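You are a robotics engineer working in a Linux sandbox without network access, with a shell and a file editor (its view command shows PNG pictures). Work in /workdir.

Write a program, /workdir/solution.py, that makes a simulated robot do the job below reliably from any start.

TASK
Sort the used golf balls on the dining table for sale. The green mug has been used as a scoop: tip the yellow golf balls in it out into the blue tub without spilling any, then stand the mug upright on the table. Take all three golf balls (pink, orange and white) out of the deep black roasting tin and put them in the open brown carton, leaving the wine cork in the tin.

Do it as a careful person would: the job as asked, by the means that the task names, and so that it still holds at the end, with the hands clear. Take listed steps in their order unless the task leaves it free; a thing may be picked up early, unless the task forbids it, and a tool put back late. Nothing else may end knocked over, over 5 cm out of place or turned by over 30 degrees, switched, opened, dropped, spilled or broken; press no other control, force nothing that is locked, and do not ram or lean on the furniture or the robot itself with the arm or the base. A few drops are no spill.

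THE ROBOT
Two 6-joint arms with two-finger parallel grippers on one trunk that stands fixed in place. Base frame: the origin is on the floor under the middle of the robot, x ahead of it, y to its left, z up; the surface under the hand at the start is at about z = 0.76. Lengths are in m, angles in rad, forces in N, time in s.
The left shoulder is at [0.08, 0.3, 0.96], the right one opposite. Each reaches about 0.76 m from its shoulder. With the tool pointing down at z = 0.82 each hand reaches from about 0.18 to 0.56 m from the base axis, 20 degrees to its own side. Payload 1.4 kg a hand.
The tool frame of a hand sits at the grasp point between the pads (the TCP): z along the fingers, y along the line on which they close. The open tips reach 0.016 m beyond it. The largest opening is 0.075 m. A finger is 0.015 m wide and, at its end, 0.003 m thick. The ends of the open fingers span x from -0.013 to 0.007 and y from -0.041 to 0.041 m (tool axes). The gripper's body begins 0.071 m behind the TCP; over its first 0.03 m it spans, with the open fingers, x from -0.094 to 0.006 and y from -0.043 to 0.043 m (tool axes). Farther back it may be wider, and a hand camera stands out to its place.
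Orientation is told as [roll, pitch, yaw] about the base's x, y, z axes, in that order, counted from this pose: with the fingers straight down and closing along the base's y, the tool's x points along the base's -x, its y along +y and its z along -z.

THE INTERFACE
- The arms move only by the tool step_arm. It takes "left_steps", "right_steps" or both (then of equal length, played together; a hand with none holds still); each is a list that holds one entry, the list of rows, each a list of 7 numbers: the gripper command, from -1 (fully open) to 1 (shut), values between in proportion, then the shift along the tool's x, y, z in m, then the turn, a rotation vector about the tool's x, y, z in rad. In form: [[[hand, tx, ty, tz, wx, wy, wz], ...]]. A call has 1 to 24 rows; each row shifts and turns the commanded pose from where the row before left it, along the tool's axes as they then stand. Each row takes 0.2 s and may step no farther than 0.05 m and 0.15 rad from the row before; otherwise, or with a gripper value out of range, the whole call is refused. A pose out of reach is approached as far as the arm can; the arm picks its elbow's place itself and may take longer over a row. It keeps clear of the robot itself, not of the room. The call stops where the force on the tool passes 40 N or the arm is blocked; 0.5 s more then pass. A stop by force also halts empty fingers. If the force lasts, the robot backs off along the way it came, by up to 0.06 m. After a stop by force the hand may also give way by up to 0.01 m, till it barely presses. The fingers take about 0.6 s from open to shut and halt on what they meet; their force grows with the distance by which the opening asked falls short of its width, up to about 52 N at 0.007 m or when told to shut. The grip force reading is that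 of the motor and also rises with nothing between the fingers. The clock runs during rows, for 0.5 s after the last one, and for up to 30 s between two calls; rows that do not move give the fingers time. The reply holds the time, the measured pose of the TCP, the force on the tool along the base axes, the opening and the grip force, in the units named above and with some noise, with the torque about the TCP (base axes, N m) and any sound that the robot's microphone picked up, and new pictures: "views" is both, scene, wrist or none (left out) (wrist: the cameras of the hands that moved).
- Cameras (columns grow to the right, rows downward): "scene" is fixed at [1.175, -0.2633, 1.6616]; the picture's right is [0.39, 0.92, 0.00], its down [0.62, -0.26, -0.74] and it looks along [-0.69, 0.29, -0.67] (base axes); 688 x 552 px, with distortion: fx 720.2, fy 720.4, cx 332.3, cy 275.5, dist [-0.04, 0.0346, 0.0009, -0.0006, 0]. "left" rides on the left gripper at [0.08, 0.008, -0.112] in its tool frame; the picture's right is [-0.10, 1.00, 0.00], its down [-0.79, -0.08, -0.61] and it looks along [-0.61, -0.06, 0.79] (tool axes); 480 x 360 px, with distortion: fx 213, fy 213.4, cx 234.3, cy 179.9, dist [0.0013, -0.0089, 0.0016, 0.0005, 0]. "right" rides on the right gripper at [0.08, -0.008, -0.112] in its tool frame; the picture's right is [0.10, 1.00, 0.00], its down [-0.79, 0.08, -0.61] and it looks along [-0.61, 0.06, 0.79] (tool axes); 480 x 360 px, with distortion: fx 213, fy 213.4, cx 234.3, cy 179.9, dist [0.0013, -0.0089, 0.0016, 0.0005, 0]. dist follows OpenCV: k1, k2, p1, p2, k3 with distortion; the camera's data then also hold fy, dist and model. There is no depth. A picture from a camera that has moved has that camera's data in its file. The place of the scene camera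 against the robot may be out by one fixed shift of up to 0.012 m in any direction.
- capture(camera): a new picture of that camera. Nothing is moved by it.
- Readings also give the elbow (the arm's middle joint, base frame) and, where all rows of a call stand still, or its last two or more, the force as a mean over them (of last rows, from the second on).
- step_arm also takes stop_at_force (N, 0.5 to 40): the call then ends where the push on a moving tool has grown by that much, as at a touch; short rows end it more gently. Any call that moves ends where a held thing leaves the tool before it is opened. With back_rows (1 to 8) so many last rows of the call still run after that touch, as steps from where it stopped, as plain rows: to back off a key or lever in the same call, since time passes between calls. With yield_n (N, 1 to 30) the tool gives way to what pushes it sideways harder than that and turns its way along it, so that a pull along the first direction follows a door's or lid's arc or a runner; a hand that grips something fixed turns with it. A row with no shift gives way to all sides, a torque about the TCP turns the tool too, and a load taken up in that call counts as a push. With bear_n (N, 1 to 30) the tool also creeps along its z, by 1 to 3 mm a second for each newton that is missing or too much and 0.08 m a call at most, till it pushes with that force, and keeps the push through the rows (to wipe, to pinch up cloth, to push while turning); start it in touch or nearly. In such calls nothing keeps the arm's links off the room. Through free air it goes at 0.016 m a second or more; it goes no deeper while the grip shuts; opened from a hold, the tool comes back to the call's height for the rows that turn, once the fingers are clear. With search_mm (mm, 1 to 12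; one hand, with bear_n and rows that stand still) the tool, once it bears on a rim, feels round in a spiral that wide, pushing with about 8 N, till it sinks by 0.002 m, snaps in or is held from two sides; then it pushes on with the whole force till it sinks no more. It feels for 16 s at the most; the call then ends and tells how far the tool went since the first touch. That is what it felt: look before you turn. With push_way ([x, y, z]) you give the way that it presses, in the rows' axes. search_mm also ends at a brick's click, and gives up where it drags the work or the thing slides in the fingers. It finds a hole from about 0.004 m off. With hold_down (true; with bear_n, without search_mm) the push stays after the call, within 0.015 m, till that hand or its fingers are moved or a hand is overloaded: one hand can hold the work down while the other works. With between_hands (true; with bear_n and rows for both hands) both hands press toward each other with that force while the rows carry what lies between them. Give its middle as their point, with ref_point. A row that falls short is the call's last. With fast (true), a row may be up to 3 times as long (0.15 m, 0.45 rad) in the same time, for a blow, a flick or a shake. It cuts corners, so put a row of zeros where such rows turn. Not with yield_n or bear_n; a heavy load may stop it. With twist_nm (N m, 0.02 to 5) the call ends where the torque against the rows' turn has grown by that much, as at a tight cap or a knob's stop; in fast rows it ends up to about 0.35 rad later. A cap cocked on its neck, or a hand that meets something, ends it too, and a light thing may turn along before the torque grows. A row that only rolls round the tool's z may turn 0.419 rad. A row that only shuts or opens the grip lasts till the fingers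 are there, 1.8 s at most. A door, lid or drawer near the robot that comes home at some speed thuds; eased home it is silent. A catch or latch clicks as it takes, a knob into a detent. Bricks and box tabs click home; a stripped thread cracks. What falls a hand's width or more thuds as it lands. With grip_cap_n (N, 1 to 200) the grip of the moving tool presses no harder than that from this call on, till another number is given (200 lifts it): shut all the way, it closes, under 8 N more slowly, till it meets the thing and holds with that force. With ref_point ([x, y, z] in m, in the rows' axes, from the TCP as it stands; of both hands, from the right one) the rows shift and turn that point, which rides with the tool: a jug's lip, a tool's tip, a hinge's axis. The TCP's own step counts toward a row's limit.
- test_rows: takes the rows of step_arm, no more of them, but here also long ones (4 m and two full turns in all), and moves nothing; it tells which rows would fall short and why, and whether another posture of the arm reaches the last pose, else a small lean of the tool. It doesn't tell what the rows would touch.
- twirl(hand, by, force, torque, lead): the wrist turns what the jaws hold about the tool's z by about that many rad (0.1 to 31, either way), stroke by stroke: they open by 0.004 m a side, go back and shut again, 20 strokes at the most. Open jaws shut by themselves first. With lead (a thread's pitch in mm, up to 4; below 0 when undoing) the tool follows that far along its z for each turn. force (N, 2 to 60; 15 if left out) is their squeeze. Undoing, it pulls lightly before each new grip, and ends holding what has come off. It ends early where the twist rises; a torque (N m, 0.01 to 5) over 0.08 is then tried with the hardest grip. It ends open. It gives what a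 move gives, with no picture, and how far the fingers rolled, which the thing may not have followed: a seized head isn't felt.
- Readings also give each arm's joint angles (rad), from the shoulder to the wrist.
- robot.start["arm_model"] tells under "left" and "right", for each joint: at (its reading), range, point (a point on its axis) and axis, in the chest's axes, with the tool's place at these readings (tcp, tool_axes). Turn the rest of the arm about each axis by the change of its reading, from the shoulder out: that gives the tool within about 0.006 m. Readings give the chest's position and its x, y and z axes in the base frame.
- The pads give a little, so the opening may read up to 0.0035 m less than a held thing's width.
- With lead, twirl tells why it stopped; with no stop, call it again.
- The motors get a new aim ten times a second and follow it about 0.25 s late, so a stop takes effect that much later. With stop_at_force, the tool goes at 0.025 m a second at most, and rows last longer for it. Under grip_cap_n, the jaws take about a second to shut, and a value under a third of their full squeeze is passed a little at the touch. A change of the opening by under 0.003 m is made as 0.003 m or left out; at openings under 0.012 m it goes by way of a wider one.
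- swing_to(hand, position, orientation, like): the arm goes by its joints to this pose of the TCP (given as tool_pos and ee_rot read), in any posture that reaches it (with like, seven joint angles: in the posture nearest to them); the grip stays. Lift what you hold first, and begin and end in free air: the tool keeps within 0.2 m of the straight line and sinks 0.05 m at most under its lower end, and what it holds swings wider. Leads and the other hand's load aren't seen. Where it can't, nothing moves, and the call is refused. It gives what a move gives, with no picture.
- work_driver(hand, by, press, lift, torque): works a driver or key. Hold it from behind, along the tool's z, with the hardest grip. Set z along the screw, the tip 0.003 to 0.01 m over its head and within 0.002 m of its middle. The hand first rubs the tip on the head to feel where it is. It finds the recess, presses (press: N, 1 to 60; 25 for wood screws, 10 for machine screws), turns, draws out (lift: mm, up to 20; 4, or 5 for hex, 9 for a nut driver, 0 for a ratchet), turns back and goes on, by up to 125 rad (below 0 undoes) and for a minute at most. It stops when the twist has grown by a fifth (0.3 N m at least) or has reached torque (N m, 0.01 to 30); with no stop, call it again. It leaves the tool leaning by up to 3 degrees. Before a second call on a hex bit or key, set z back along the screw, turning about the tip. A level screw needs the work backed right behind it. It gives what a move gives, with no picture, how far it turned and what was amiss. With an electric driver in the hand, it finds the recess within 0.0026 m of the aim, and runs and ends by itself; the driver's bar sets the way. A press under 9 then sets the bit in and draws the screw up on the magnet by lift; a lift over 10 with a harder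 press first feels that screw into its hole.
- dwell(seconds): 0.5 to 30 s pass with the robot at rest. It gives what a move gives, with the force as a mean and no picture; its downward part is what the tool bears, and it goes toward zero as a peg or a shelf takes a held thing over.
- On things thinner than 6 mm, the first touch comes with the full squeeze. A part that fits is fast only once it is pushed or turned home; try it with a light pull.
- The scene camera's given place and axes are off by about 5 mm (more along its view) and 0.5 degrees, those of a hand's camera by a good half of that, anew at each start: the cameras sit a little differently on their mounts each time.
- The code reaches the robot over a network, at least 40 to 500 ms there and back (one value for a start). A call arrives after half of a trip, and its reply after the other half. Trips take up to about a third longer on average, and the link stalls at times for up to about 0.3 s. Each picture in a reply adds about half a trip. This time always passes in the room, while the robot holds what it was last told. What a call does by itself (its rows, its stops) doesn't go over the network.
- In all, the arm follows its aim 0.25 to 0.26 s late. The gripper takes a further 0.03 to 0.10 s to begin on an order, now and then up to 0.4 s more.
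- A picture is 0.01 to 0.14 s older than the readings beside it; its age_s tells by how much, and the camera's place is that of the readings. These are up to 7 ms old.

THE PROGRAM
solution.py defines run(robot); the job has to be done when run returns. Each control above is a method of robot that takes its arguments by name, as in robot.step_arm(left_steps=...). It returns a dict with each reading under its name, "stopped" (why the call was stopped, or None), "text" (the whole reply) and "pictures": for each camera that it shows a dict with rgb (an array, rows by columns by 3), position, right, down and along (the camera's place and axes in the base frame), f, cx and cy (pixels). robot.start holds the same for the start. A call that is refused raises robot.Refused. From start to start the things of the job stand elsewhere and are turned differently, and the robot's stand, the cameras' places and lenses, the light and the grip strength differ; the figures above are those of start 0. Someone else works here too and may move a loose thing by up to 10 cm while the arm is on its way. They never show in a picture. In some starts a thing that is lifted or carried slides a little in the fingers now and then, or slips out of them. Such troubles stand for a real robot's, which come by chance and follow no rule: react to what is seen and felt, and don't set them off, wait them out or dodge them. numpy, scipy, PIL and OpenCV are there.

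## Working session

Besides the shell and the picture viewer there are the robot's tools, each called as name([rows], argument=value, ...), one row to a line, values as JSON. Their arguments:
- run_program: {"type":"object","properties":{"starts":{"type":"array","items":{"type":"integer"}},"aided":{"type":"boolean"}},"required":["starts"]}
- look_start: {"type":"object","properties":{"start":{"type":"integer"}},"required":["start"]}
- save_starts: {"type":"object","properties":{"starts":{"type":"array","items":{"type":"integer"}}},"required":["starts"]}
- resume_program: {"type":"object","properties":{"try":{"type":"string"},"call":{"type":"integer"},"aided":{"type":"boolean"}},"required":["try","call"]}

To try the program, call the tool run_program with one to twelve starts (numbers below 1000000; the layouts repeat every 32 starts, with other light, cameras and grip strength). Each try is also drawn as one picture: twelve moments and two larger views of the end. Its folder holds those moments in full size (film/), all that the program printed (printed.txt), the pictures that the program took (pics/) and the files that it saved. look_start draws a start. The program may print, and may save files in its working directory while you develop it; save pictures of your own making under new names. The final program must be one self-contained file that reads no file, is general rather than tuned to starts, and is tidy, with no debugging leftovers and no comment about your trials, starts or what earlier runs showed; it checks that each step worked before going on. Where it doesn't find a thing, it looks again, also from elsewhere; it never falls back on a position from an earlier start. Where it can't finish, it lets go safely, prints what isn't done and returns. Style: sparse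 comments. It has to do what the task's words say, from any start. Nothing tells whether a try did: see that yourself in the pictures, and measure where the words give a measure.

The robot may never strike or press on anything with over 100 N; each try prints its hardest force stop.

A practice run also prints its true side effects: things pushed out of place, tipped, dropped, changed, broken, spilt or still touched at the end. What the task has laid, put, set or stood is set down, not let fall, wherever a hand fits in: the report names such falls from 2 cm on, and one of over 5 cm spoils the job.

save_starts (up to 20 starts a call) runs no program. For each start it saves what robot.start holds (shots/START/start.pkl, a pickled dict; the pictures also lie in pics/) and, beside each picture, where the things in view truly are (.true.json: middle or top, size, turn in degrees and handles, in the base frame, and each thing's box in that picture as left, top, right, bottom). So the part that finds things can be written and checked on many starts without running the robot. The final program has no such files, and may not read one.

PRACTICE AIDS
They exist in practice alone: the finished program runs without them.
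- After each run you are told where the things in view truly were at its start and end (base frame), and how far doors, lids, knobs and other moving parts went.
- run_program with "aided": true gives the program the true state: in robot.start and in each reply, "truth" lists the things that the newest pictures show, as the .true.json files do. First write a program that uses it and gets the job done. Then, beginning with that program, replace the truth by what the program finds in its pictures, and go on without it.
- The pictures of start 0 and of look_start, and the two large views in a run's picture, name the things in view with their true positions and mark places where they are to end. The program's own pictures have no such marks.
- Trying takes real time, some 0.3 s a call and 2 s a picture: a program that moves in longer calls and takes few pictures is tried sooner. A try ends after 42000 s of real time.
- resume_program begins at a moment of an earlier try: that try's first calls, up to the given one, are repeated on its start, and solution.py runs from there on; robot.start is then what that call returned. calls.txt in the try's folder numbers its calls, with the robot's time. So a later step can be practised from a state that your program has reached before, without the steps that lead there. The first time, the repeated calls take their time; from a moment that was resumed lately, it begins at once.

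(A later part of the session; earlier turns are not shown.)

run_program(starts=[97,98,100,101,102,105,107,109,110,112,113,114], aided=true)

```text
start 97: the program ran to its end; ended at 209 s after 113 calls; force stops 0; side effects: none; picture: runs/011_start97/film.png
truly, at the start (base frame, m): mug middle [0.541, -0.341, 0.807], turned 174.0 degrees; clean-ball tub middle [0.58, -0.174, 0.782], turned -96.0 degrees; muddy golf ball middle [0.563, -0.331, 0.788], turned -82.0 degrees; golf ball middle [0.554, -0.355, 0.822], turned 15.0 degrees; dining table top [0.538, -0.089, 0.76], turned -96.0 degrees; muddy golf ball middle [0.489, 0.117, 0.785], turned -96.0 degrees; sale carton middle [0.449, -0.13, 0.782], turned -90.0 degrees; muddy golf ball middle [0.628, 0.103, 0.785], turned -96.0 degrees; muddy golf ball middle [0.558, 0.11, 0.785], turned -96.0 degrees; roasting tin middle [0.555, 0.11, 0.797], turned -96.0 degrees; monoxide detector test button middle [0.736, 0.178, 0.797], slid to -0.0 (shut 0.0, open 0.003); vacuum sealer start button middle [0.662, -0.694, 0.882], slid to -0.0 (shut 0.0, open 0.003); wine cork middle [0.661, 0.034, 0.786], turned -96.0 degrees; muddy golf ball middle [0.765, 0.346, 0.784], turned -10.0 degrees; monoxide detector middle [0.771, 0.204, 0.777], turned -96.0 degrees; vacuum sealer stop button middle [0.656, -0.754, 0.882], slid to -0.0 (shut 0.0, open 0.003)
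truly, at the end (base frame, m): mug middle [0.538, -0.341, 0.807], turned 174.0 degrees; clean-ball tub middle [0.581, -0.168, 0.782], turned -95.0 degrees; muddy golf ball middle [0.598, -0.208, 0.785], turned -25.0 degrees; golf ball middle [0.559, -0.165, 0.785], turned 102.0 degrees; dining table top [0.538, -0.089, 0.76], turned -96.0 degrees; muddy golf ball middle [0.461, -0.172, 0.785], turned -111.0 degrees; sale carton middle [0.446, -0.128, 0.782], turned -90.0 degrees; muddy golf ball middle [0.434, -0.136, 0.785], turned -111.0 degrees; muddy golf ball middle [0.472, -0.082, 0.785], turned -93.0 degrees; roasting tin middle [0.555, 0.11, 0.797], turned -96.0 degrees
truly, parts that move: monoxide detector test button slides from 0 (shut) to 3 (open) mm: -0 at the start, -0 to -0 on the way, -0 at the end; vacuum sealer start button slides from 0 (shut) to 3 (open) mm: -0 at the start, -0 to -0 on the way, -0 at the end; vacuum sealer stop button slides from 0 (shut) to 3 (open) mm: -0 at the start, -0 to -0 on the way, -0 at the end; label printer balls button slides from 0 (shut) to 3 (open) mm: -0 at the start, -0 to -0 on the way, -0 at the end; label printer wine button slides from 0 (shut) to 3 (open) mm: -0 at the start, -0 to -0 on the way, -0 at the end; label printer power switch turns from -9 (shut) to 9 (open) degrees: -9 at the start, -9 to -9 on the way, -9 at the end; label printer freezer button slides from 0 (shut) to 3 (open) mm: -0 at the start, -0 to -0 on the way, -0 at the end; battery tester contact slider slides from 0 (shut) to 10 (open) mm: 0 at the start, 0 to 0 on the way, 0 at the end
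Done.
calls 114 real 697 {'step_arm': 598, 'capture': 80}

start 98: the program ran to its end; ended at 192 s after 117 calls; force stops 0; side effects: none; picture: runs/011_start98/film.png
truly, at the start (base frame, m): mug middle [0.586, -0.249, 0.807], turned -179.0 degrees; clean-ball tub middle [0.619, -0.077, 0.782], turned -94.0 degrees; muddy golf ball middle [0.607, -0.237, 0.788], turned -76.0 degrees; golf ball middle [0.601, -0.262, 0.822], turned 22.0 degrees; dining table top [0.555, 0.0, 0.76], turned -89.0 degrees; muddy golf ball middle [0.481, 0.199, 0.785], turned -89.0 degrees; sale carton middle [0.481, -0.081, 0.782], turned -89.0 degrees; muddy golf ball middle [0.621, 0.201, 0.785], turned -89.0 degrees; muddy golf ball middle [0.551, 0.2, 0.785], turned -89.0 degrees; roasting tin middle [0.548, 0.2, 0.797], turned -89.0 degrees; wine cork middle [0.662, 0.137, 0.786], turned -89.0 degrees; monoxide detector test button middle [0.72, 0.289, 0.797], slid to -0.0 (shut 0.0, open 0.003); monoxide detector middle [0.752, 0.319, 0.777], turned -89.0 degrees; muddy golf ball middle [0.73, 0.459, 0.784], turned -4.0 degrees; battery tester middle [0.747, 0.172, 0.777], turned -89.0 degrees; monoxide detector battery flap middle [0.779, 0.319, 0.798], turned to -0.0 degrees (shut 0.0, open 120.0)
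truly, at the end (base frame, m): mug middle [0.573, -0.251, 0.807], turned 180.0 degrees; clean-ball tub middle [0.619, -0.067, 0.782], turned -92.0 degrees; muddy golf ball middle [0.659, -0.105, 0.785], turned -75.0 degrees; golf ball middle [0.579, -0.106, 0.785], turned -164.0 degrees; dining table top [0.555, 0.0, 0.76], turned -89.0 degrees; muddy golf ball middle [0.502, -0.105, 0.785], turned -111.0 degrees; sale carton middle [0.481, -0.081, 0.782], turned -89.0 degrees; muddy golf ball middle [0.463, -0.072, 0.785], turned -77.0 degrees; muddy golf ball middle [0.502, -0.053, 0.785], turned -91.0 degrees; roasting tin middle [0.548, 0.2, 0.797], turned -89.0 degrees
truly, parts that move: monoxide detector test button slides from 0 (shut) to 3 (open) mm: -0 at the start, -0 to -0 on the way, -0 at the end; monoxide detector battery flap turns from 0 (shut) to 120 (open) degrees: -0 at the start, -0 to -0 on the way, -0 at the end; label printer balls button slides from 0 (shut) to 3 (open) mm: -0 at the start, -0 to -0 on the way, -0 at the end; label printer wine button slides from 0 (shut) to 3 (open) mm: -0 at the start, -0 to -0 on the way, -0 at the end; label printer freezer button slides from 0 (shut) to 3 (open) mm: -0 at the start, -0 to -0 on the way, -0 at the end; label printer power switch turns from -9 (shut) to 9 (open) degrees: -9 at the start, -9 to -9 on the way, -9 at the end; battery tester contact slider slides from 0 (shut) to 10 (open) mm: 0 at the start, 0 to 0 on the way, 0 at the end
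Done.
calls 118 real 643 {'step_arm': 561, 'capture': 67}

start 100: the program ran to its end; ended at 422 s after 268 calls; force stops 0; side effects: none; picture: runs/011_start100/film.png
truly, at the start (base frame, m): mug middle [0.531, -0.239, 0.807], turned -177.0 degrees; clean-ball tub middle [0.556, -0.112, 0.782], turned 7.0 degrees; muddy golf ball middle [0.551, -0.225, 0.788], turned -74.0 degrees; golf ball middle [0.547, -0.251, 0.822], turned 24.0 degrees; dining table top [0.491, 0.01, 0.76], turned -87.0 degrees; muddy golf ball middle [0.41, 0.205, 0.785], turned -87.0 degrees; sale carton middle [0.42, -0.074, 0.782], turned -87.0 degrees; muddy golf ball middle [0.55, 0.213, 0.785], turned -87.0 degrees; muddy golf ball middle [0.48, 0.209, 0.785], turned -87.0 degrees; roasting tin middle [0.477, 0.209, 0.797], turned -87.0 degrees; monoxide detector test button middle [0.645, 0.304, 0.797], slid to -0.0 (shut 0.0, open 0.003); wine cork middle [0.593, 0.15, 0.786], turned -87.0 degrees; monoxide detector middle [0.676, 0.335, 0.777], turned -87.0 degrees; monoxide detector battery flap middle [0.703, 0.336, 0.798], turned to -0.0 degrees (shut 0.0, open 120.0); muddy golf ball middle [0.649, 0.475, 0.784], turned -2.0 degrees; battery tester middle [0.676, 0.189, 0.777], turned -87.0 degrees
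truly, at the end (base frame, m): mug middle [0.509, -0.249, 0.807], turned -179.0 degrees; clean-ball tub middle [0.556, -0.112, 0.782], turned 7.0 degrees; golf ball middle [0.514, -0.249, 0.822], turned -121.0 degrees; dining table top [0.491, 0.01, 0.76], turned -87.0 degrees; muddy golf ball middle [0.44, -0.097, 0.785], turned -91.0 degrees; sale carton middle [0.42, -0.074, 0.782], turned -87.0 degrees; muddy golf ball middle [0.399, -0.059, 0.785], turned -96.0 degrees; muddy golf ball middle [0.439, -0.041, 0.785], turned -90.0 degrees; roasting tin middle [0.477, 0.209, 0.797], turned -87.0 degrees; monoxide detector test button middle [0.645, 0.304, 0.797], slid to -0.0 (shut 0.0, open 0.003); muddy golf ball middle [0.649, 0.475, 0.784], turned -2.0 degrees; monoxide detector middle [0.676, 0.335, 0.777], turned -87.0 degrees; wine cork middle [0.593, 0.15, 0.786], turned -87.0 degrees; monoxide detector battery flap middle [0.703, 0.336, 0.798], turned to -0.0 degrees (shut 0.0, open 120.0); to-wash tray middle [0.702, 0.452, 0.768], turned -87.0 degrees
truly, parts that move: monoxide detector test button slides from 0 (shut) to 3 (open) mm: -0 at the start, -0 to -0 on the way, -0 at the end; monoxide detector battery flap turns from 0 (shut) to 120 (open) degrees: -0 at the start, -0 to -0 on the way, -0 at the end; vacuum sealer start button slides from 0 (shut) to 3 (open) mm: -0 at the start, -0 to -0 on the way, -0 at the end; label printer balls button slides from 0 (shut) to 3 (open) mm: -0 at the start, -0 to -0 on the way, -0 at the end; label printer wine button slides from 0 (shut) to 3 (open) mm: -0 at the start, -0 to -0 on the way, -0 at the end; label printer freezer button slides from 0 (shut) to 3 (open) mm: -0 at the start, -0 to -0 on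 the way, -0 at the end; label printer power switch turns from -9 (shut) to 9 (open) degrees: -9 at the start, -9 to -9 on the way, -9 at the end; battery tester contact slider slides from 0 (shut) to 10 (open) mm: 0 at the start, 0 to 0 on the way, 0 at the end
the tub is not where it was
the tub is not where it was
the tub is not where it was
the tub is not where it was
the tub is not where it was
the tub is not where it was
Not done: the mug is not standing empty
calls 269 real 1575 {'step_arm': 1382, 'capture': 164}

start 101: the program ran to its end; ended at 189 s after 114 calls; force stops 0; side effects: none; picture: runs/011_start101/film.png
truly, at the start (base frame, m): mug middle [0.53, -0.248, 0.807], turned 178.0 degrees; clean-ball tub middle [0.584, 0.012, 0.782], turned -177.0 degrees; golf ball middle [0.545, -0.261, 0.822], turned 19.0 degrees; dining table top [0.511, 0.003, 0.76], turned -92.0 degrees; muddy golf ball middle [0.447, 0.205, 0.785], turned -92.0 degrees; sale carton middle [0.434, -0.075, 0.782], turned -92.0 degrees; muddy golf ball middle [0.587, 0.201, 0.785], turned -92.0 degrees; muddy golf ball middle [0.517, 0.203, 0.785], turned -92.0 degrees; roasting tin middle [0.514, 0.203, 0.797], turned -92.0 degrees; wine cork middle [0.625, 0.134, 0.786], turned -92.0 degrees; monoxide detector test button middle [0.69, 0.283, 0.797], slid to -0.0 (shut 0.0, open 0.003); monoxide detector middle [0.723, 0.311, 0.777], turned -92.0 degrees; food pouch middle [0.721, -0.314, 0.767]; battery tester middle [0.711, 0.166, 0.777], turned -92.0 degrees; muddy golf ball middle [0.708, 0.453, 0.784], turned -6.0 degrees; monoxide detector battery flap middle [0.75, 0.311, 0.798], turned to -0.0 degrees (shut 0.0, open 120.0)
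truly, at the end (base frame, m): mug middle [0.525, -0.248, 0.807], turned 175.0 degrees; clean-ball tub middle [0.583, 0.017, 0.782], turned -178.0 degrees; muddy golf ball middle [0.607, -0.014, 0.785], turned 103.0 degrees; golf ball middle [0.541, 0.055, 0.785], turned -145.0 degrees; dining table top [0.511, 0.003, 0.76], turned -92.0 degrees; muddy golf ball middle [0.456, -0.121, 0.785], turned -120.0 degrees; sale carton middle [0.434, -0.075, 0.782], turned -92.0 degrees; muddy golf ball middle [0.423, -0.091, 0.785], turned -95.0 degrees; muddy golf ball middle [0.456, -0.048, 0.785], turned -92.0 degrees; roasting tin middle [0.514, 0.203, 0.797], turned -92.0 degrees
truly, parts that move: monoxide detector test button slides from 0 (shut) to 3 (open) mm: -0 at the start, -0 to -0 on the way, -0 at the end; monoxide detector battery flap turns from 0 (shut) to 120 (open) degrees: -0 at the start, -0 to -0 on the way, -0 at the end; vacuum sealer start button slides from 0 (shut) to 3 (open) mm: -0 at the start, -0 to -0 on the way, -0 at the end; label printer balls button slides from 0 (shut) to 3 (open) mm: -0 at the start, -0 to -0 on the way, -0 at the end; label printer wine button slides from 0 (shut) to 3 (open) mm: -0 at the start, -0 to -0 on the way, -0 at the end; label printer power switch turns from -9 (shut) to 9 (open) degrees: -9 at the start, -9 to -9 on the way, -9 at the end; battery tester contact slider slides from 0 (shut) to 10 (open) mm: 0 at the start, 0 to 0 on the way, 0 at the end; label printer freezer button slides from 0 (shut) to 3 (open) mm: -0 at the start, -0 to -0 on the way, -0 at the end
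Done.
calls 115 real 680 {'step_arm': 593, 'capture': 69}

start 102: the program ran to its end; ended at 230 s after 120 calls; force stops 0; side effects: none; picture: runs/011_start102/film.png
truly, at the start (base frame, m): mug middle [0.504, -0.33, 0.807], turned 174.0 degrees; clean-ball tub middle [0.555, -0.135, 0.782], turned 89.0 degrees; golf ball middle [0.518, -0.345, 0.822], turned 15.0 degrees; dining table top [0.502, -0.079, 0.76], turned -96.0 degrees; muddy golf ball middle [0.453, 0.127, 0.785], turned -96.0 degrees; sale carton middle [0.42, -0.151, 0.782], turned -96.0 degrees; muddy golf ball middle [0.592, 0.113, 0.785], turned -96.0 degrees; muddy golf ball middle [0.522, 0.12, 0.785], turned -96.0 degrees; roasting tin middle [0.519, 0.121, 0.797], turned -96.0 degrees; monoxide detector test button middle [0.7, 0.189, 0.797], slid to -0.0 (shut 0.0, open 0.003); vacuum sealer start button middle [0.624, -0.684, 0.882], slid to -0.0 (shut 0.0, open 0.003); muddy golf ball middle [0.73, 0.357, 0.784], turned -10.0 degrees; monoxide detector middle [0.735, 0.215, 0.777], turned -96.0 degrees; wine cork middle [0.625, 0.045, 0.786], turned -96.0 degrees; vacuum sealer stop button middle [0.618, -0.744, 0.882], slid to -0.0 (shut 0.0, open 0.003); monoxide detector battery flap middle [0.762, 0.212, 0.798], turned to -0.0 degrees (shut 0.0, open 120.0)
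truly, at the end (base frame, m): mug middle [0.505, -0.33, 0.807], turned 173.0 degrees; clean-ball tub middle [0.555, -0.131, 0.782], turned 89.0 degrees; muddy golf ball middle [0.578, -0.17, 0.785], turned -15.0 degrees; golf ball middle [0.513, -0.169, 0.785], turned -142.0 degrees; dining table top [0.502, -0.079, 0.76], turned -96.0 degrees; muddy golf ball middle [0.44, -0.122, 0.785], turned -83.0 degrees; sale carton middle [0.42, -0.151, 0.782], turned -96.0 degrees; muddy golf ball middle [0.402, -0.149, 0.785], turned -85.0 degrees; muddy golf ball middle [0.438, -0.177, 0.785], turned -112.0 degrees; roasting tin middle [0.519, 0.121, 0.797], turned -96.0 degrees; food pouch middle [0.69, -0.409, 0.767]
truly, parts that move: monoxide detector test button slides from 0 (shut) to 3 (open) mm: -0 at the start, -0 to -0 on the way, -0 at the end; vacuum sealer start button slides from 0 (shut) to 3 (open) mm: -0 at the start, -0 to -0 on the way, -0 at the end; vacuum sealer stop button slides from 0 (shut) to 3 (open) mm: -0 at the start, -0 to -0 on the way, -0 at the end; monoxide detector battery flap turns from 0 (shut) to 120 (open) degrees: -0 at the start, -0 to -0 on the way, -0 at the end; label printer balls button slides from 0 (shut) to 3 (open) mm: -0 at the start, -0 to -0 on the way, -0 at the end; label printer wine button slides from 0 (shut) to 3 (open) mm: -0 at the start, -0 to -0 on the way, -0 at the end; label printer power switch turns from -9 (shut) to 9 (open) degrees: -9 at the start, -9 to -9 on the way, -9 at the end; label printer freezer button slides from 0 (shut) to 3 (open) mm: -0 at the start, -0 to -0 on the way, -0 at the end
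Done.
calls 121 real 785 {'step_arm': 675, 'capture': 93}

start 105: the program ran to its end; ended at 204 s after 117 calls; force stops 0; side effects: none; picture: runs/011_start105/film.png
truly, at the start (base frame, m): mug middle [0.537, -0.266, 0.807], turned 174.0 degrees; clean-ball tub middle [0.6, -0.017, 0.782], turned -4.0 degrees; golf ball middle [0.55, -0.281, 0.822], turned 15.0 degrees; dining table top [0.536, -0.015, 0.76], turned -96.0 degrees; muddy golf ball middle [0.487, 0.191, 0.785], turned -96.0 degrees; sale carton middle [0.445, -0.075, 0.782], turned -96.0 degrees; muddy golf ball middle [0.626, 0.177, 0.785], turned -96.0 degrees; muddy golf ball middle [0.556, 0.184, 0.785], turned -96.0 degrees; roasting tin middle [0.553, 0.184, 0.797], turned -96.0 degrees; wine cork middle [0.659, 0.108, 0.786], turned -96.0 degrees; food pouch middle [0.722, -0.346, 0.767]; monoxide detector test button middle [0.734, 0.252, 0.797], slid to -0.0 (shut 0.0, open 0.003); monoxide detector middle [0.77, 0.277, 0.777], turned -96.0 degrees; muddy golf ball middle [0.765, 0.42, 0.784], turned -11.0 degrees; battery tester middle [0.747, 0.133, 0.777], turned -96.0 degrees; monoxide detector battery flap middle [0.796, 0.275, 0.798], turned to -0.0 degrees (shut 0.0, open 120.0)
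truly, at the end (base frame, m): mug middle [0.54, -0.266, 0.807], turned 174.0 degrees; clean-ball tub middle [0.6, -0.013, 0.782], turned -4.0 degrees; muddy golf ball middle [0.602, -0.011, 0.785], turned 1.0 degrees; golf ball middle [0.563, 0.01, 0.785], turned -85.0 degrees; dining table top [0.536, -0.015, 0.76], turned -96.0 degrees; muddy golf ball middle [0.462, -0.122, 0.785], turned -119.0 degrees; sale carton middle [0.445, -0.075, 0.782], turned -96.0 degrees; muddy golf ball middle [0.424, -0.094, 0.785], turned -88.0 degrees; muddy golf ball middle [0.468, -0.054, 0.785], turned -94.0 degrees; roasting tin middle [0.553, 0.184, 0.797], turned -96.0 degrees
truly, parts that move: monoxide detector test button slides from 0 (shut) to 3 (open) mm: -0 at the start, -0 to -0 on the way, -0 at the end; monoxide detector battery flap turns from 0 (shut) to 120 (open) degrees: -0 at the start, -0 to -0 on the way, -0 at the end; label printer balls button slides from 0 (shut) to 3 (open) mm: -0 at the start, -0 to -0 on the way, -0 at the end; vacuum sealer start button slides from 0 (shut) to 3 (open) mm: -0 at the start, -0 to -0 on the way, -0 at the end; label printer wine button slides from 0 (shut) to 3 (open) mm: -0 at the start, -0 to -0 on the way, -0 at the end; label printer power switch turns from -9 (shut) to 9 (open) degrees: -9 at the start, -9 to -9 on the way, -9 at the end; label printer freezer button slides from 0 (shut) to 3 (open) mm: -0 at the start, -0 to -0 on the way, -0 at the end; battery tester contact slider slides from 0 (shut) to 10 (open) mm: 0 at the start, 0 to 0 on the way, 0 at the end
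Done.
calls 118 real 702 {'step_arm': 604, 'capture': 74}

start 107: the program ran to its end; ended at 235 s after 119 calls; force stops 0; side effects: none; picture: runs/011_start107/film.png
truly, at the start (base frame, m): mug middle [0.58, -0.202, 0.807], turned -175.0 degrees; clean-ball tub middle [0.602, -0.066, 0.782], turned -170.0 degrees; muddy golf ball middle [0.6, -0.188, 0.788], turned -72.0 degrees; golf ball middle [0.596, -0.214, 0.822], turned 26.0 degrees; dining table top [0.531, 0.045, 0.76], turned -85.0 degrees; muddy golf ball middle [0.443, 0.238, 0.785], turned -85.0 degrees; sale carton middle [0.463, -0.042, 0.782], turned -85.0 degrees; muddy golf ball middle [0.583, 0.25, 0.785], turned -85.0 degrees; muddy golf ball middle [0.513, 0.244, 0.785], turned -85.0 degrees; roasting tin middle [0.51, 0.244, 0.797], turned -85.0 degrees; wine cork middle [0.628, 0.189, 0.786], turned -85.0 degrees; monoxide detector test button middle [0.675, 0.345, 0.797], slid to -0.0 (shut 0.0, open 0.003); monoxide detector middle [0.705, 0.376, 0.777], turned -85.0 degrees; battery tester middle [0.71, 0.23, 0.777], turned -85.0 degrees; monoxide detector battery flap middle [0.731, 0.379, 0.798], turned to -0.0 degrees (shut 0.0, open 120.0); battery tester contact slider middle [0.731, 0.198, 0.801], slid to 0.0 (shut 0.0, open 0.01)
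truly, at the end (base frame, m): mug middle [0.579, -0.205, 0.807], turned -174.0 degrees; clean-ball tub middle [0.602, -0.063, 0.782], turned -169.0 degrees; muddy golf ball middle [0.626, -0.059, 0.785], turned -98.0 degrees; golf ball middle [0.634, -0.015, 0.785], turned -76.0 degrees; dining table top [0.531, 0.045, 0.76], turned -85.0 degrees; muddy golf ball middle [0.478, -0.01, 0.785], turned -85.0 degrees; sale carton middle [0.463, -0.042, 0.782], turned -85.0 degrees; muddy golf ball middle [0.444, -0.048, 0.785], turned -76.0 degrees; muddy golf ball middle [0.486, -0.063, 0.785], turned -93.0 degrees; roasting tin middle [0.51, 0.244, 0.797], turned -85.0 degrees; monoxide detector test button middle [0.675, 0.345, 0.797], slid to -0.0 (shut 0.0, open 0.003); muddy golf ball middle [0.673, 0.515, 0.784], turned 0.0 degrees; wine cork middle [0.628, 0.189, 0.786], turned -85.0 degrees; monoxide detector middle [0.705, 0.376, 0.777], turned -85.0 degrees
truly, parts that move: monoxide detector test button slides from 0 (shut) to 3 (open) mm: -0 at the start, -0 to -0 on the way, -0 at the end; monoxide detector battery flap turns from 0 (shut) to 120 (open) degrees: -0 at the start, -0 to -0 on the way, -0 at the end; battery tester contact slider slides from 0 (shut) to 10 (open) mm: 0 at the start, 0 to 0 on the way, 0 at the end; vacuum sealer start button slides from 0 (shut) to 3 (open) mm: -0 at the start, -0 to -0 on the way, -0 at the end; label printer wine button slides from 0 (shut) to 3 (open) mm: -0 at the start, -0 to -0 on the way, -0 at the end; label printer balls button slides from 0 (shut) to 3 (open) mm: -0 at the start, -0 to -0 on the way, -0 at the end; label printer freezer button slides from 0 (shut) to 3 (open) mm: -0 at the start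, -0 to -0 on the way, -0 at the end; label printer power switch turns from -9 (shut) to 9 (open) degrees: -9 at the start, -9 to -9 on the way, -9 at the end
Done.
calls 120 real 799 {'step_arm': 678, 'capture': 97}

start 109: the program ran to its end; ended at 190 s after 116 calls; force stops 0; side effects: none; picture: runs/011_start109/film.png
truly, at the start (base frame, m): mug middle [0.498, -0.311, 0.807], turned 175.0 degrees; clean-ball tub middle [0.537, -0.144, 0.782], turned -95.0 degrees; muddy golf ball middle [0.52, -0.301, 0.788], turned -82.0 degrees; golf ball middle [0.512, -0.326, 0.822], turned 15.0 degrees; dining table top [0.495, -0.06, 0.76], turned -95.0 degrees; muddy golf ball middle [0.444, 0.146, 0.785], turned -95.0 degrees; sale carton middle [0.405, -0.098, 0.782], turned 87.0 degrees; muddy golf ball middle [0.583, 0.133, 0.785], turned -95.0 degrees; muddy golf ball middle [0.514, 0.139, 0.785], turned -95.0 degrees; roasting tin middle [0.511, 0.14, 0.797], turned -95.0 degrees; monoxide detector test button middle [0.691, 0.209, 0.797], slid to -0.0 (shut 0.0, open 0.003); vacuum sealer start button middle [0.621, -0.664, 0.882], slid to -0.0 (shut 0.0, open 0.003); wine cork middle [0.617, 0.064, 0.786], turned -95.0 degrees; monoxide detector middle [0.726, 0.235, 0.777], turned -95.0 degrees; vacuum sealer stop button middle [0.615, -0.724, 0.882], slid to -0.0 (shut 0.0, open 0.003); muddy golf ball middle [0.72, 0.377, 0.784], turned -10.0 degrees
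truly, at the end (base frame, m): mug middle [0.484, -0.305, 0.807], turned 169.0 degrees; clean-ball tub middle [0.537, -0.141, 0.782], turned -95.0 degrees; muddy golf ball middle [0.549, -0.154, 0.785], turned 18.0 degrees; golf ball middle [0.518, -0.099, 0.785], turned -94.0 degrees; dining table top [0.495, -0.06, 0.76], turned -95.0 degrees; muddy golf ball middle [0.428, -0.055, 0.785], turned -95.0 degrees; sale carton middle [0.405, -0.098, 0.782], turned 87.0 degrees; muddy golf ball middle [0.385, -0.093, 0.785], turned -83.0 degrees; muddy golf ball middle [0.424, -0.121, 0.785], turned -99.0 degrees; roasting tin middle [0.511, 0.14, 0.797], turned -95.0 degrees; vacuum sealer start button middle [0.621, -0.664, 0.882], slid to -0.0 (shut 0.0, open 0.003); food pouch middle [0.685, -0.389, 0.767]
truly, parts that move: monoxide detector test button slides from 0 (shut) to 3 (open) mm: -0 at the start, -0 to -0 on the way, -0 at the end; vacuum sealer start button slides from 0 (shut) to 3 (open) mm: -0 at the start, -0 to -0 on the way, -0 at the end; vacuum sealer stop button slides from 0 (shut) to 3 (open) mm: -0 at the start, -0 to -0 on the way, -0 at the end; label printer balls button slides from 0 (shut) to 3 (open) mm: -0 at the start, -0 to -0 on the way, -0 at the end; label printer wine button slides from 0 (shut) to 3 (open) mm: -0 at the start, -0 to -0 on the way, -0 at the end; label printer power switch turns from -9 (shut) to 9 (open) degrees: -9 at the start, -9 to -9 on the way, -9 at the end; label printer freezer button slides from 0 (shut) to 3 (open) mm: -0 at the start, -0 to -0 on the way, -0 at the end; battery tester contact slider slides from 0 (shut) to 10 (open) mm: 0 at the start, 0 to 0 on the way, 0 at the end
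Done.
calls 117 real 682 {'step_arm': 598, 'capture': 69}

start 110: the program ran to its end; ended at 182 s after 118 calls; force stops 0; side effects: none; picture: runs/011_start110/film.png
truly, at the start (base frame, m): mug middle [0.496, -0.308, 0.807], turned 176.0 degrees; clean-ball tub middle [0.531, -0.14, 0.782], turned -94.0 degrees; muddy golf ball middle [0.518, -0.297, 0.788], turned -81.0 degrees; golf ball middle [0.51, -0.322, 0.822], turned 17.0 degrees; dining table top [0.486, -0.057, 0.76], turned -94.0 degrees; muddy golf ball middle [0.43, 0.147, 0.785], turned -94.0 degrees; sale carton middle [0.393, -0.11, 0.782], turned 87.0 degrees; muddy golf ball middle [0.57, 0.138, 0.785], turned -94.0 degrees; muddy golf ball middle [0.5, 0.143, 0.785], turned -94.0 degrees; roasting tin middle [0.497, 0.143, 0.797], turned -94.0 degrees; monoxide detector test button middle [0.676, 0.217, 0.797], slid to -0.0 (shut 0.0, open 0.003); wine cork middle [0.605, 0.07, 0.786], turned -94.0 degrees; monoxide detector middle [0.71, 0.244, 0.777], turned -94.0 degrees; vacuum sealer start button middle [0.627, -0.658, 0.882], slid to -0.0 (shut 0.0, open 0.003); muddy golf ball middle [0.7, 0.386, 0.784], turned -9.0 degrees; vacuum sealer stop button middle [0.623, -0.718, 0.882], slid to -0.0 (shut 0.0, open 0.003)
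truly, at the end (base frame, m): mug middle [0.487, -0.31, 0.807], turned 175.0 degrees; clean-ball tub middle [0.531, -0.135, 0.782], turned -93.0 degrees; muddy golf ball middle [0.564, -0.173, 0.785], turned -23.0 degrees; golf ball middle [0.516, -0.113, 0.785], turned 78.0 degrees; dining table top [0.486, -0.057, 0.76], turned -94.0 degrees; muddy golf ball middle [0.411, -0.156, 0.785], turned -102.0 degrees; sale carton middle [0.393, -0.11, 0.782], turned 87.0 degrees; muddy golf ball middle [0.374, -0.125, 0.785], turned -85.0 degrees; muddy golf ball middle [0.415, -0.084, 0.785], turned -95.0 degrees; roasting tin middle [0.497, 0.143, 0.797], turned -94.0 degrees; vacuum sealer start button middle [0.627, -0.658, 0.882], slid to -0.0 (shut 0.0, open 0.003); muddy golf ball middle [0.7, 0.386, 0.784], turned -9.0 degrees; monoxide detector test button middle [0.676, 0.217, 0.797], slid to -0.0 (shut 0.0, open 0.003); food pouch middle [0.684, -0.381, 0.767]; vacuum sealer stop button middle [0.623, -0.718, 0.882], slid to -0.0 (shut 0.0, open 0.003)
truly, parts that move: monoxide detector test button slides from 0 (shut) to 3 (open) mm: -0 at the start, -0 to -0 on the way, -0 at the end; vacuum sealer start button slides from 0 (shut) to 3 (open) mm: -0 at the start, -0 to -0 on the way, -0 at the end; vacuum sealer stop button slides from 0 (shut) to 3 (open) mm: -0 at the start, -0 to -0 on the way, -0 at the end; label printer freezer button slides from 0 (shut) to 3 (open) mm: -0 at the start, -0 to -0 on the way, -0 at the end; label printer balls button slides from 0 (shut) to 3 (open) mm: -0 at the start, -0 to -0 on the way, -0 at the end; label printer wine button slides from 0 (shut) to 3 (open) mm: -0 at the start, -0 to -0 on the way, -0 at the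 end; label printer power switch turns from -9 (shut) to 9 (open) degrees: -9 at the start, -9 to -9 on the way, -9 at the end; battery tester contact slider slides from 0 (shut) to 10 (open) mm: 0 at the start, 0 to 0 on the way, 0 at the end
Done.
calls 119 real 659 {'step_arm': 583, 'capture': 59}

start 112: the program ran to its end; ended at 196 s after 129 calls; force stops 0; side effects: none; picture: runs/011_start112/film.png
truly, at the start (base frame, m): mug middle [0.542, -0.208, 0.807], turned -178.0 degrees; clean-ball tub middle [0.567, 0.023, 0.782], turned -89.0 degrees; muddy golf ball middle [0.563, -0.195, 0.788], turned -75.0 degrees; golf ball middle [0.557, -0.22, 0.822], turned 22.0 degrees; dining table top [0.508, 0.041, 0.76], turned -88.0 degrees; muddy golf ball middle [0.433, 0.239, 0.785], turned -88.0 degrees; sale carton middle [0.436, -0.041, 0.782], turned -88.0 degrees; muddy golf ball middle [0.573, 0.243, 0.785], turned -88.0 degrees; muddy golf ball middle [0.503, 0.241, 0.785], turned -88.0 degrees; roasting tin middle [0.5, 0.241, 0.797], turned -88.0 degrees; wine cork middle [0.615, 0.179, 0.786], turned -88.0 degrees; monoxide detector test button middle [0.671, 0.332, 0.797], slid to -0.0 (shut 0.0, open 0.003); monoxide detector middle [0.702, 0.362, 0.777], turned -88.0 degrees; battery tester middle [0.699, 0.215, 0.777], turned -88.0 degrees; monoxide detector battery flap middle [0.729, 0.362, 0.798], turned to -0.0 degrees (shut 0.0, open 120.0); battery tester contact slider middle [0.718, 0.181, 0.801], slid to 0.0 (shut 0.0, open 0.01)
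truly, at the end (base frame, m): mug middle [0.581, -0.142, 0.807], turned 165.0 degrees; clean-ball tub middle [0.566, 0.025, 0.782], turned -89.0 degrees; muddy golf ball middle [0.565, 0.04, 0.785], turned 110.0 degrees; golf ball middle [0.526, 0.06, 0.785], turned 170.0 degrees; dining table top [0.508, 0.041, 0.76], turned -88.0 degrees; muddy golf ball middle [0.452, -0.015, 0.785], turned -91.0 degrees; sale carton middle [0.436, -0.041, 0.782], turned -88.0 degrees; muddy golf ball middle [0.418, -0.046, 0.785], turned -81.0 degrees; muddy golf ball middle [0.458, -0.066, 0.785], turned -80.0 degrees; roasting tin middle [0.5, 0.241, 0.797], turned -88.0 degrees; monoxide detector test button middle [0.671, 0.332, 0.797], slid to -0.0 (shut 0.0, open 0.003); wine cork middle [0.615, 0.179, 0.786], turned -88.0 degrees; monoxide detector middle [0.702, 0.362, 0.777], turned -88.0 degrees; muddy golf ball middle [0.679, 0.502, 0.784], turned -3.0 degrees
truly, parts that move: monoxide detector test button slides from 0 (shut) to 3 (open) mm: -0 at the start, -0 to -0 on the way, -0 at the end; monoxide detector battery flap turns from 0 (shut) to 120 (open) degrees: -0 at the start, -0 to -0 on the way, -0 at the end; battery tester contact slider slides from 0 (shut) to 10 (open) mm: 0 at the start, 0 to 0 on the way, 0 at the end; vacuum sealer start button slides from 0 (shut) to 3 (open) mm: -0 at the start, -0 to -0 on the way, -0 at the end; vacuum sealer stop button slides from 0 (shut) to 3 (open) mm: -0 at the start, -0 to -0 on the way, -0 at the end; label printer balls button slides from 0 (shut) to 3 (open) mm: -0 at the start, -0 to -0 on the way, -0 at the end; label printer wine button slides from 0 (shut) to 3 (open) mm: -0 at the start, -0 to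 -0 on the way, -0 at the end; label printer power switch turns from -9 (shut) to 9 (open) degrees: -9 at the start, -9 to -9 on the way, -9 at the end
a pose is out of the right arm's reach
Done.
calls 130 real 730 {'step_arm': 644, 'capture': 69}

start 113: the program ran to its end; ended at 83 s after 45 calls; force stops 0; side effects: mug tipped; muddy ball on the floor; putt ball on the floor; picture: runs/011_start113/film.png
truly, at the start (base frame, m): mug middle [0.524, -0.192, 0.807], turned -177.0 degrees; clean-ball tub middle [0.549, -0.037, 0.782], turned 95.0 degrees; muddy golf ball middle [0.544, -0.179, 0.788], turned -74.0 degrees; golf ball middle [0.539, -0.204, 0.822], turned 23.0 degrees; dining table top [0.484, 0.056, 0.76], turned -87.0 degrees; muddy golf ball middle [0.404, 0.253, 0.785], turned -87.0 degrees; sale carton middle [0.399, 0.036, 0.782], turned -87.0 degrees; muddy golf ball middle [0.544, 0.26, 0.785], turned -87.0 degrees; muddy golf ball middle [0.474, 0.256, 0.785], turned -87.0 degrees; roasting tin middle [0.471, 0.256, 0.797], turned -87.0 degrees; wine cork middle [0.587, 0.197, 0.786], turned -87.0 degrees; monoxide detector test button middle [0.64, 0.35, 0.797], slid to -0.0 (shut 0.0, open 0.003); monoxide detector middle [0.671, 0.381, 0.777], turned -87.0 degrees; battery tester middle [0.671, 0.235, 0.777], turned -87.0 degrees; battery tester contact slider middle [0.69, 0.201, 0.801], slid to 0.0 (shut 0.0, open 0.01); monoxide detector battery flap middle [0.698, 0.382, 0.798], turned to -0.0 degrees (shut 0.0, open 120.0)
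truly, at the end (base frame, m): mug middle [0.513, -0.261, 0.791], turned 168.0 degrees; clean-ball tub middle [0.549, -0.037, 0.782], turned 95.0 degrees; dining table top [0.484, 0.056, 0.76], turned -87.0 degrees; muddy golf ball middle [0.404, 0.253, 0.785], turned -87.0 degrees; sale carton middle [0.399, 0.036, 0.782], turned -87.0 degrees; muddy golf ball middle [0.544, 0.26, 0.785], turned -87.0 degrees; muddy golf ball middle [0.474, 0.256, 0.785], turned -87.0 degrees; roasting tin middle [0.471, 0.256, 0.797], turned -87.0 degrees; twenty pence coin middle [0.671, 0.036, 0.765], turned 137.0 degrees; monoxide detector test button middle [0.64, 0.35, 0.797], slid to -0.0 (shut 0.0, open 0.003); ten pence coin middle [0.669, 0.066, 0.765], turned 155.0 degrees; label printer balls button middle [0.769, -0.101, 0.812], slid to -0.0 (shut 0.0, open 0.003); wine cork middle [0.587, 0.197, 0.786], turned -87.0 degrees; label printer wine button middle [0.767, -0.065, 0.812], slid to -0.0 (shut 0.0, open 0.003); food pouch middle [0.719, -0.242, 0.767]; twenty pence coin middle [0.701, 0.038, 0.765], turned 137.0 degrees
truly, parts that move: monoxide detector test button slides from 0 (shut) to 3 (open) mm: -0 at the start, -0 to -0 on the way, -0 at the end; battery tester contact slider slides from 0 (shut) to 10 (open) mm: 0 at the start, 0 to 0 on the way, 0 at the end; monoxide detector battery flap turns from 0 (shut) to 120 (open) degrees: -0 at the start, -0 to -0 on the way, -0 at the end; vacuum sealer start button slides from 0 (shut) to 3 (open) mm: -0 at the start, -0 to -0 on the way, -0 at the end; vacuum sealer stop button slides from 0 (shut) to 3 (open) mm: -0 at the start, -0 to -0 on the way, -0 at the end; label printer wine button slides from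 0 (shut) to 3 (open) mm: -0 at the start, -0 to -0 on the way, -0 at the end; label printer freezer button slides from 0 (shut) to 3 (open) mm: -0 at the start, -0 to -0 on the way, -0 at the end; label printer balls button slides from 0 (shut) to 3 (open) mm: -0 at the start, -0 to -0 on the way, -0 at the end
   STOPPED 23 stopped in row 16 (right hand): the held thing left the tool; the commanded pose is now the measured one
the right arm was stopped: stopped in row 16 (right hand): the held thing left the tool; the commanded pose is now the measured one
   heard 24 thud, thud
   heard 25 thud, thud
the mug is not to be found
Not done: the mug is not standing empty; the balls are not in the carton
calls 46 real 289 {'step_arm': 205, 'capture': 75}

start 114: the program ran to its end; ended at 239 s after 119 calls; force stops 0; side effects: none; picture: runs/011_start114/film.png
truly, at the start (base frame, m): mug middle [0.529, -0.225, 0.807], turned 177.0 degrees; clean-ball tub middle [0.574, -0.033, 0.782], turned 83.0 degrees; golf ball middle [0.543, -0.239, 0.822], turned 17.0 degrees; dining table top [0.516, 0.026, 0.76], turned -93.0 degrees; muddy golf ball middle [0.457, 0.23, 0.785], turned -93.0 degrees; sale carton middle [0.437, -0.049, 0.782], turned -93.0 degrees; muddy golf ball middle [0.597, 0.222, 0.785], turned -93.0 degrees; muddy golf ball middle [0.527, 0.226, 0.785], turned -93.0 degrees; roasting tin middle [0.524, 0.226, 0.797], turned -93.0 degrees; wine cork middle [0.633, 0.155, 0.786], turned -93.0 degrees; monoxide detector test button middle [0.702, 0.302, 0.797], slid to -0.0 (shut 0.0, open 0.003); food pouch middle [0.718, -0.295, 0.767]; monoxide detector middle [0.736, 0.33, 0.777], turned -93.0 degrees; battery tester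 middle [0.72, 0.184, 0.777], turned -93.0 degrees; vacuum sealer start button middle [0.665, -0.573, 0.882], slid to -0.0 (shut 0.0, open 0.003); monoxide detector battery flap middle [0.763, 0.328, 0.798], turned to -0.0 degrees (shut 0.0, open 120.0)
truly, at the end (base frame, m): mug middle [0.518, -0.226, 0.807], turned 176.0 degrees; clean-ball tub middle [0.574, -0.03, 0.782], turned 84.0 degrees; muddy golf ball middle [0.599, -0.031, 0.785], turned 5.0 degrees; golf ball middle [0.539, 0.009, 0.785], turned -144.0 degrees; dining table top [0.516, 0.026, 0.76], turned -93.0 degrees; muddy golf ball middle [0.452, -0.096, 0.785], turned -97.0 degrees; sale carton middle [0.437, -0.049, 0.782], turned -93.0 degrees; muddy golf ball middle [0.419, -0.048, 0.785], turned -85.0 degrees; muddy golf ball middle [0.457, -0.027, 0.785], turned -93.0 degrees; roasting tin middle [0.524, 0.226, 0.797], turned -93.0 degrees; vacuum sealer start button middle [0.665, -0.573, 0.882], slid to -0.0 (shut 0.0, open 0.003); vacuum sealer stop button middle [0.661, -0.633, 0.882], slid to -0.0 (shut 0.0, open 0.003)
truly, parts that move: monoxide detector test button slides from 0 (shut) to 3 (open) mm: -0 at the start, -0 to -0 on the way, -0 at the end; vacuum sealer start button slides from 0 (shut) to 3 (open) mm: -0 at the start, -0 to -0 on the way, -0 at the end; monoxide detector battery flap turns from 0 (shut) to 120 (open) degrees: -0 at the start, -0 to -0 on the way, -0 at the end; label printer balls button slides from 0 (shut) to 3 (open) mm: -0 at the start, -0 to -0 on the way, -0 at the end; vacuum sealer stop button slides from 0 (shut) to 3 (open) mm: -0 at the start, -0 to -0 on the way, -0 at the end; label printer wine button slides from 0 (shut) to 3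 (open) mm: -0 at the start, -0 to -0 on the way, -0 at the end; label printer power switch turns from -9 (shut) to 9 (open) degrees: -9 at the start, -9 to -9 on the way, -9 at the end; label printer freezer button slides from 0 (shut) to 3 (open) mm: -0 at the start, -0 to -0 on the way, -0 at the end
Done.
calls 120 real 790 {'step_arm': 677, 'capture': 99}
```

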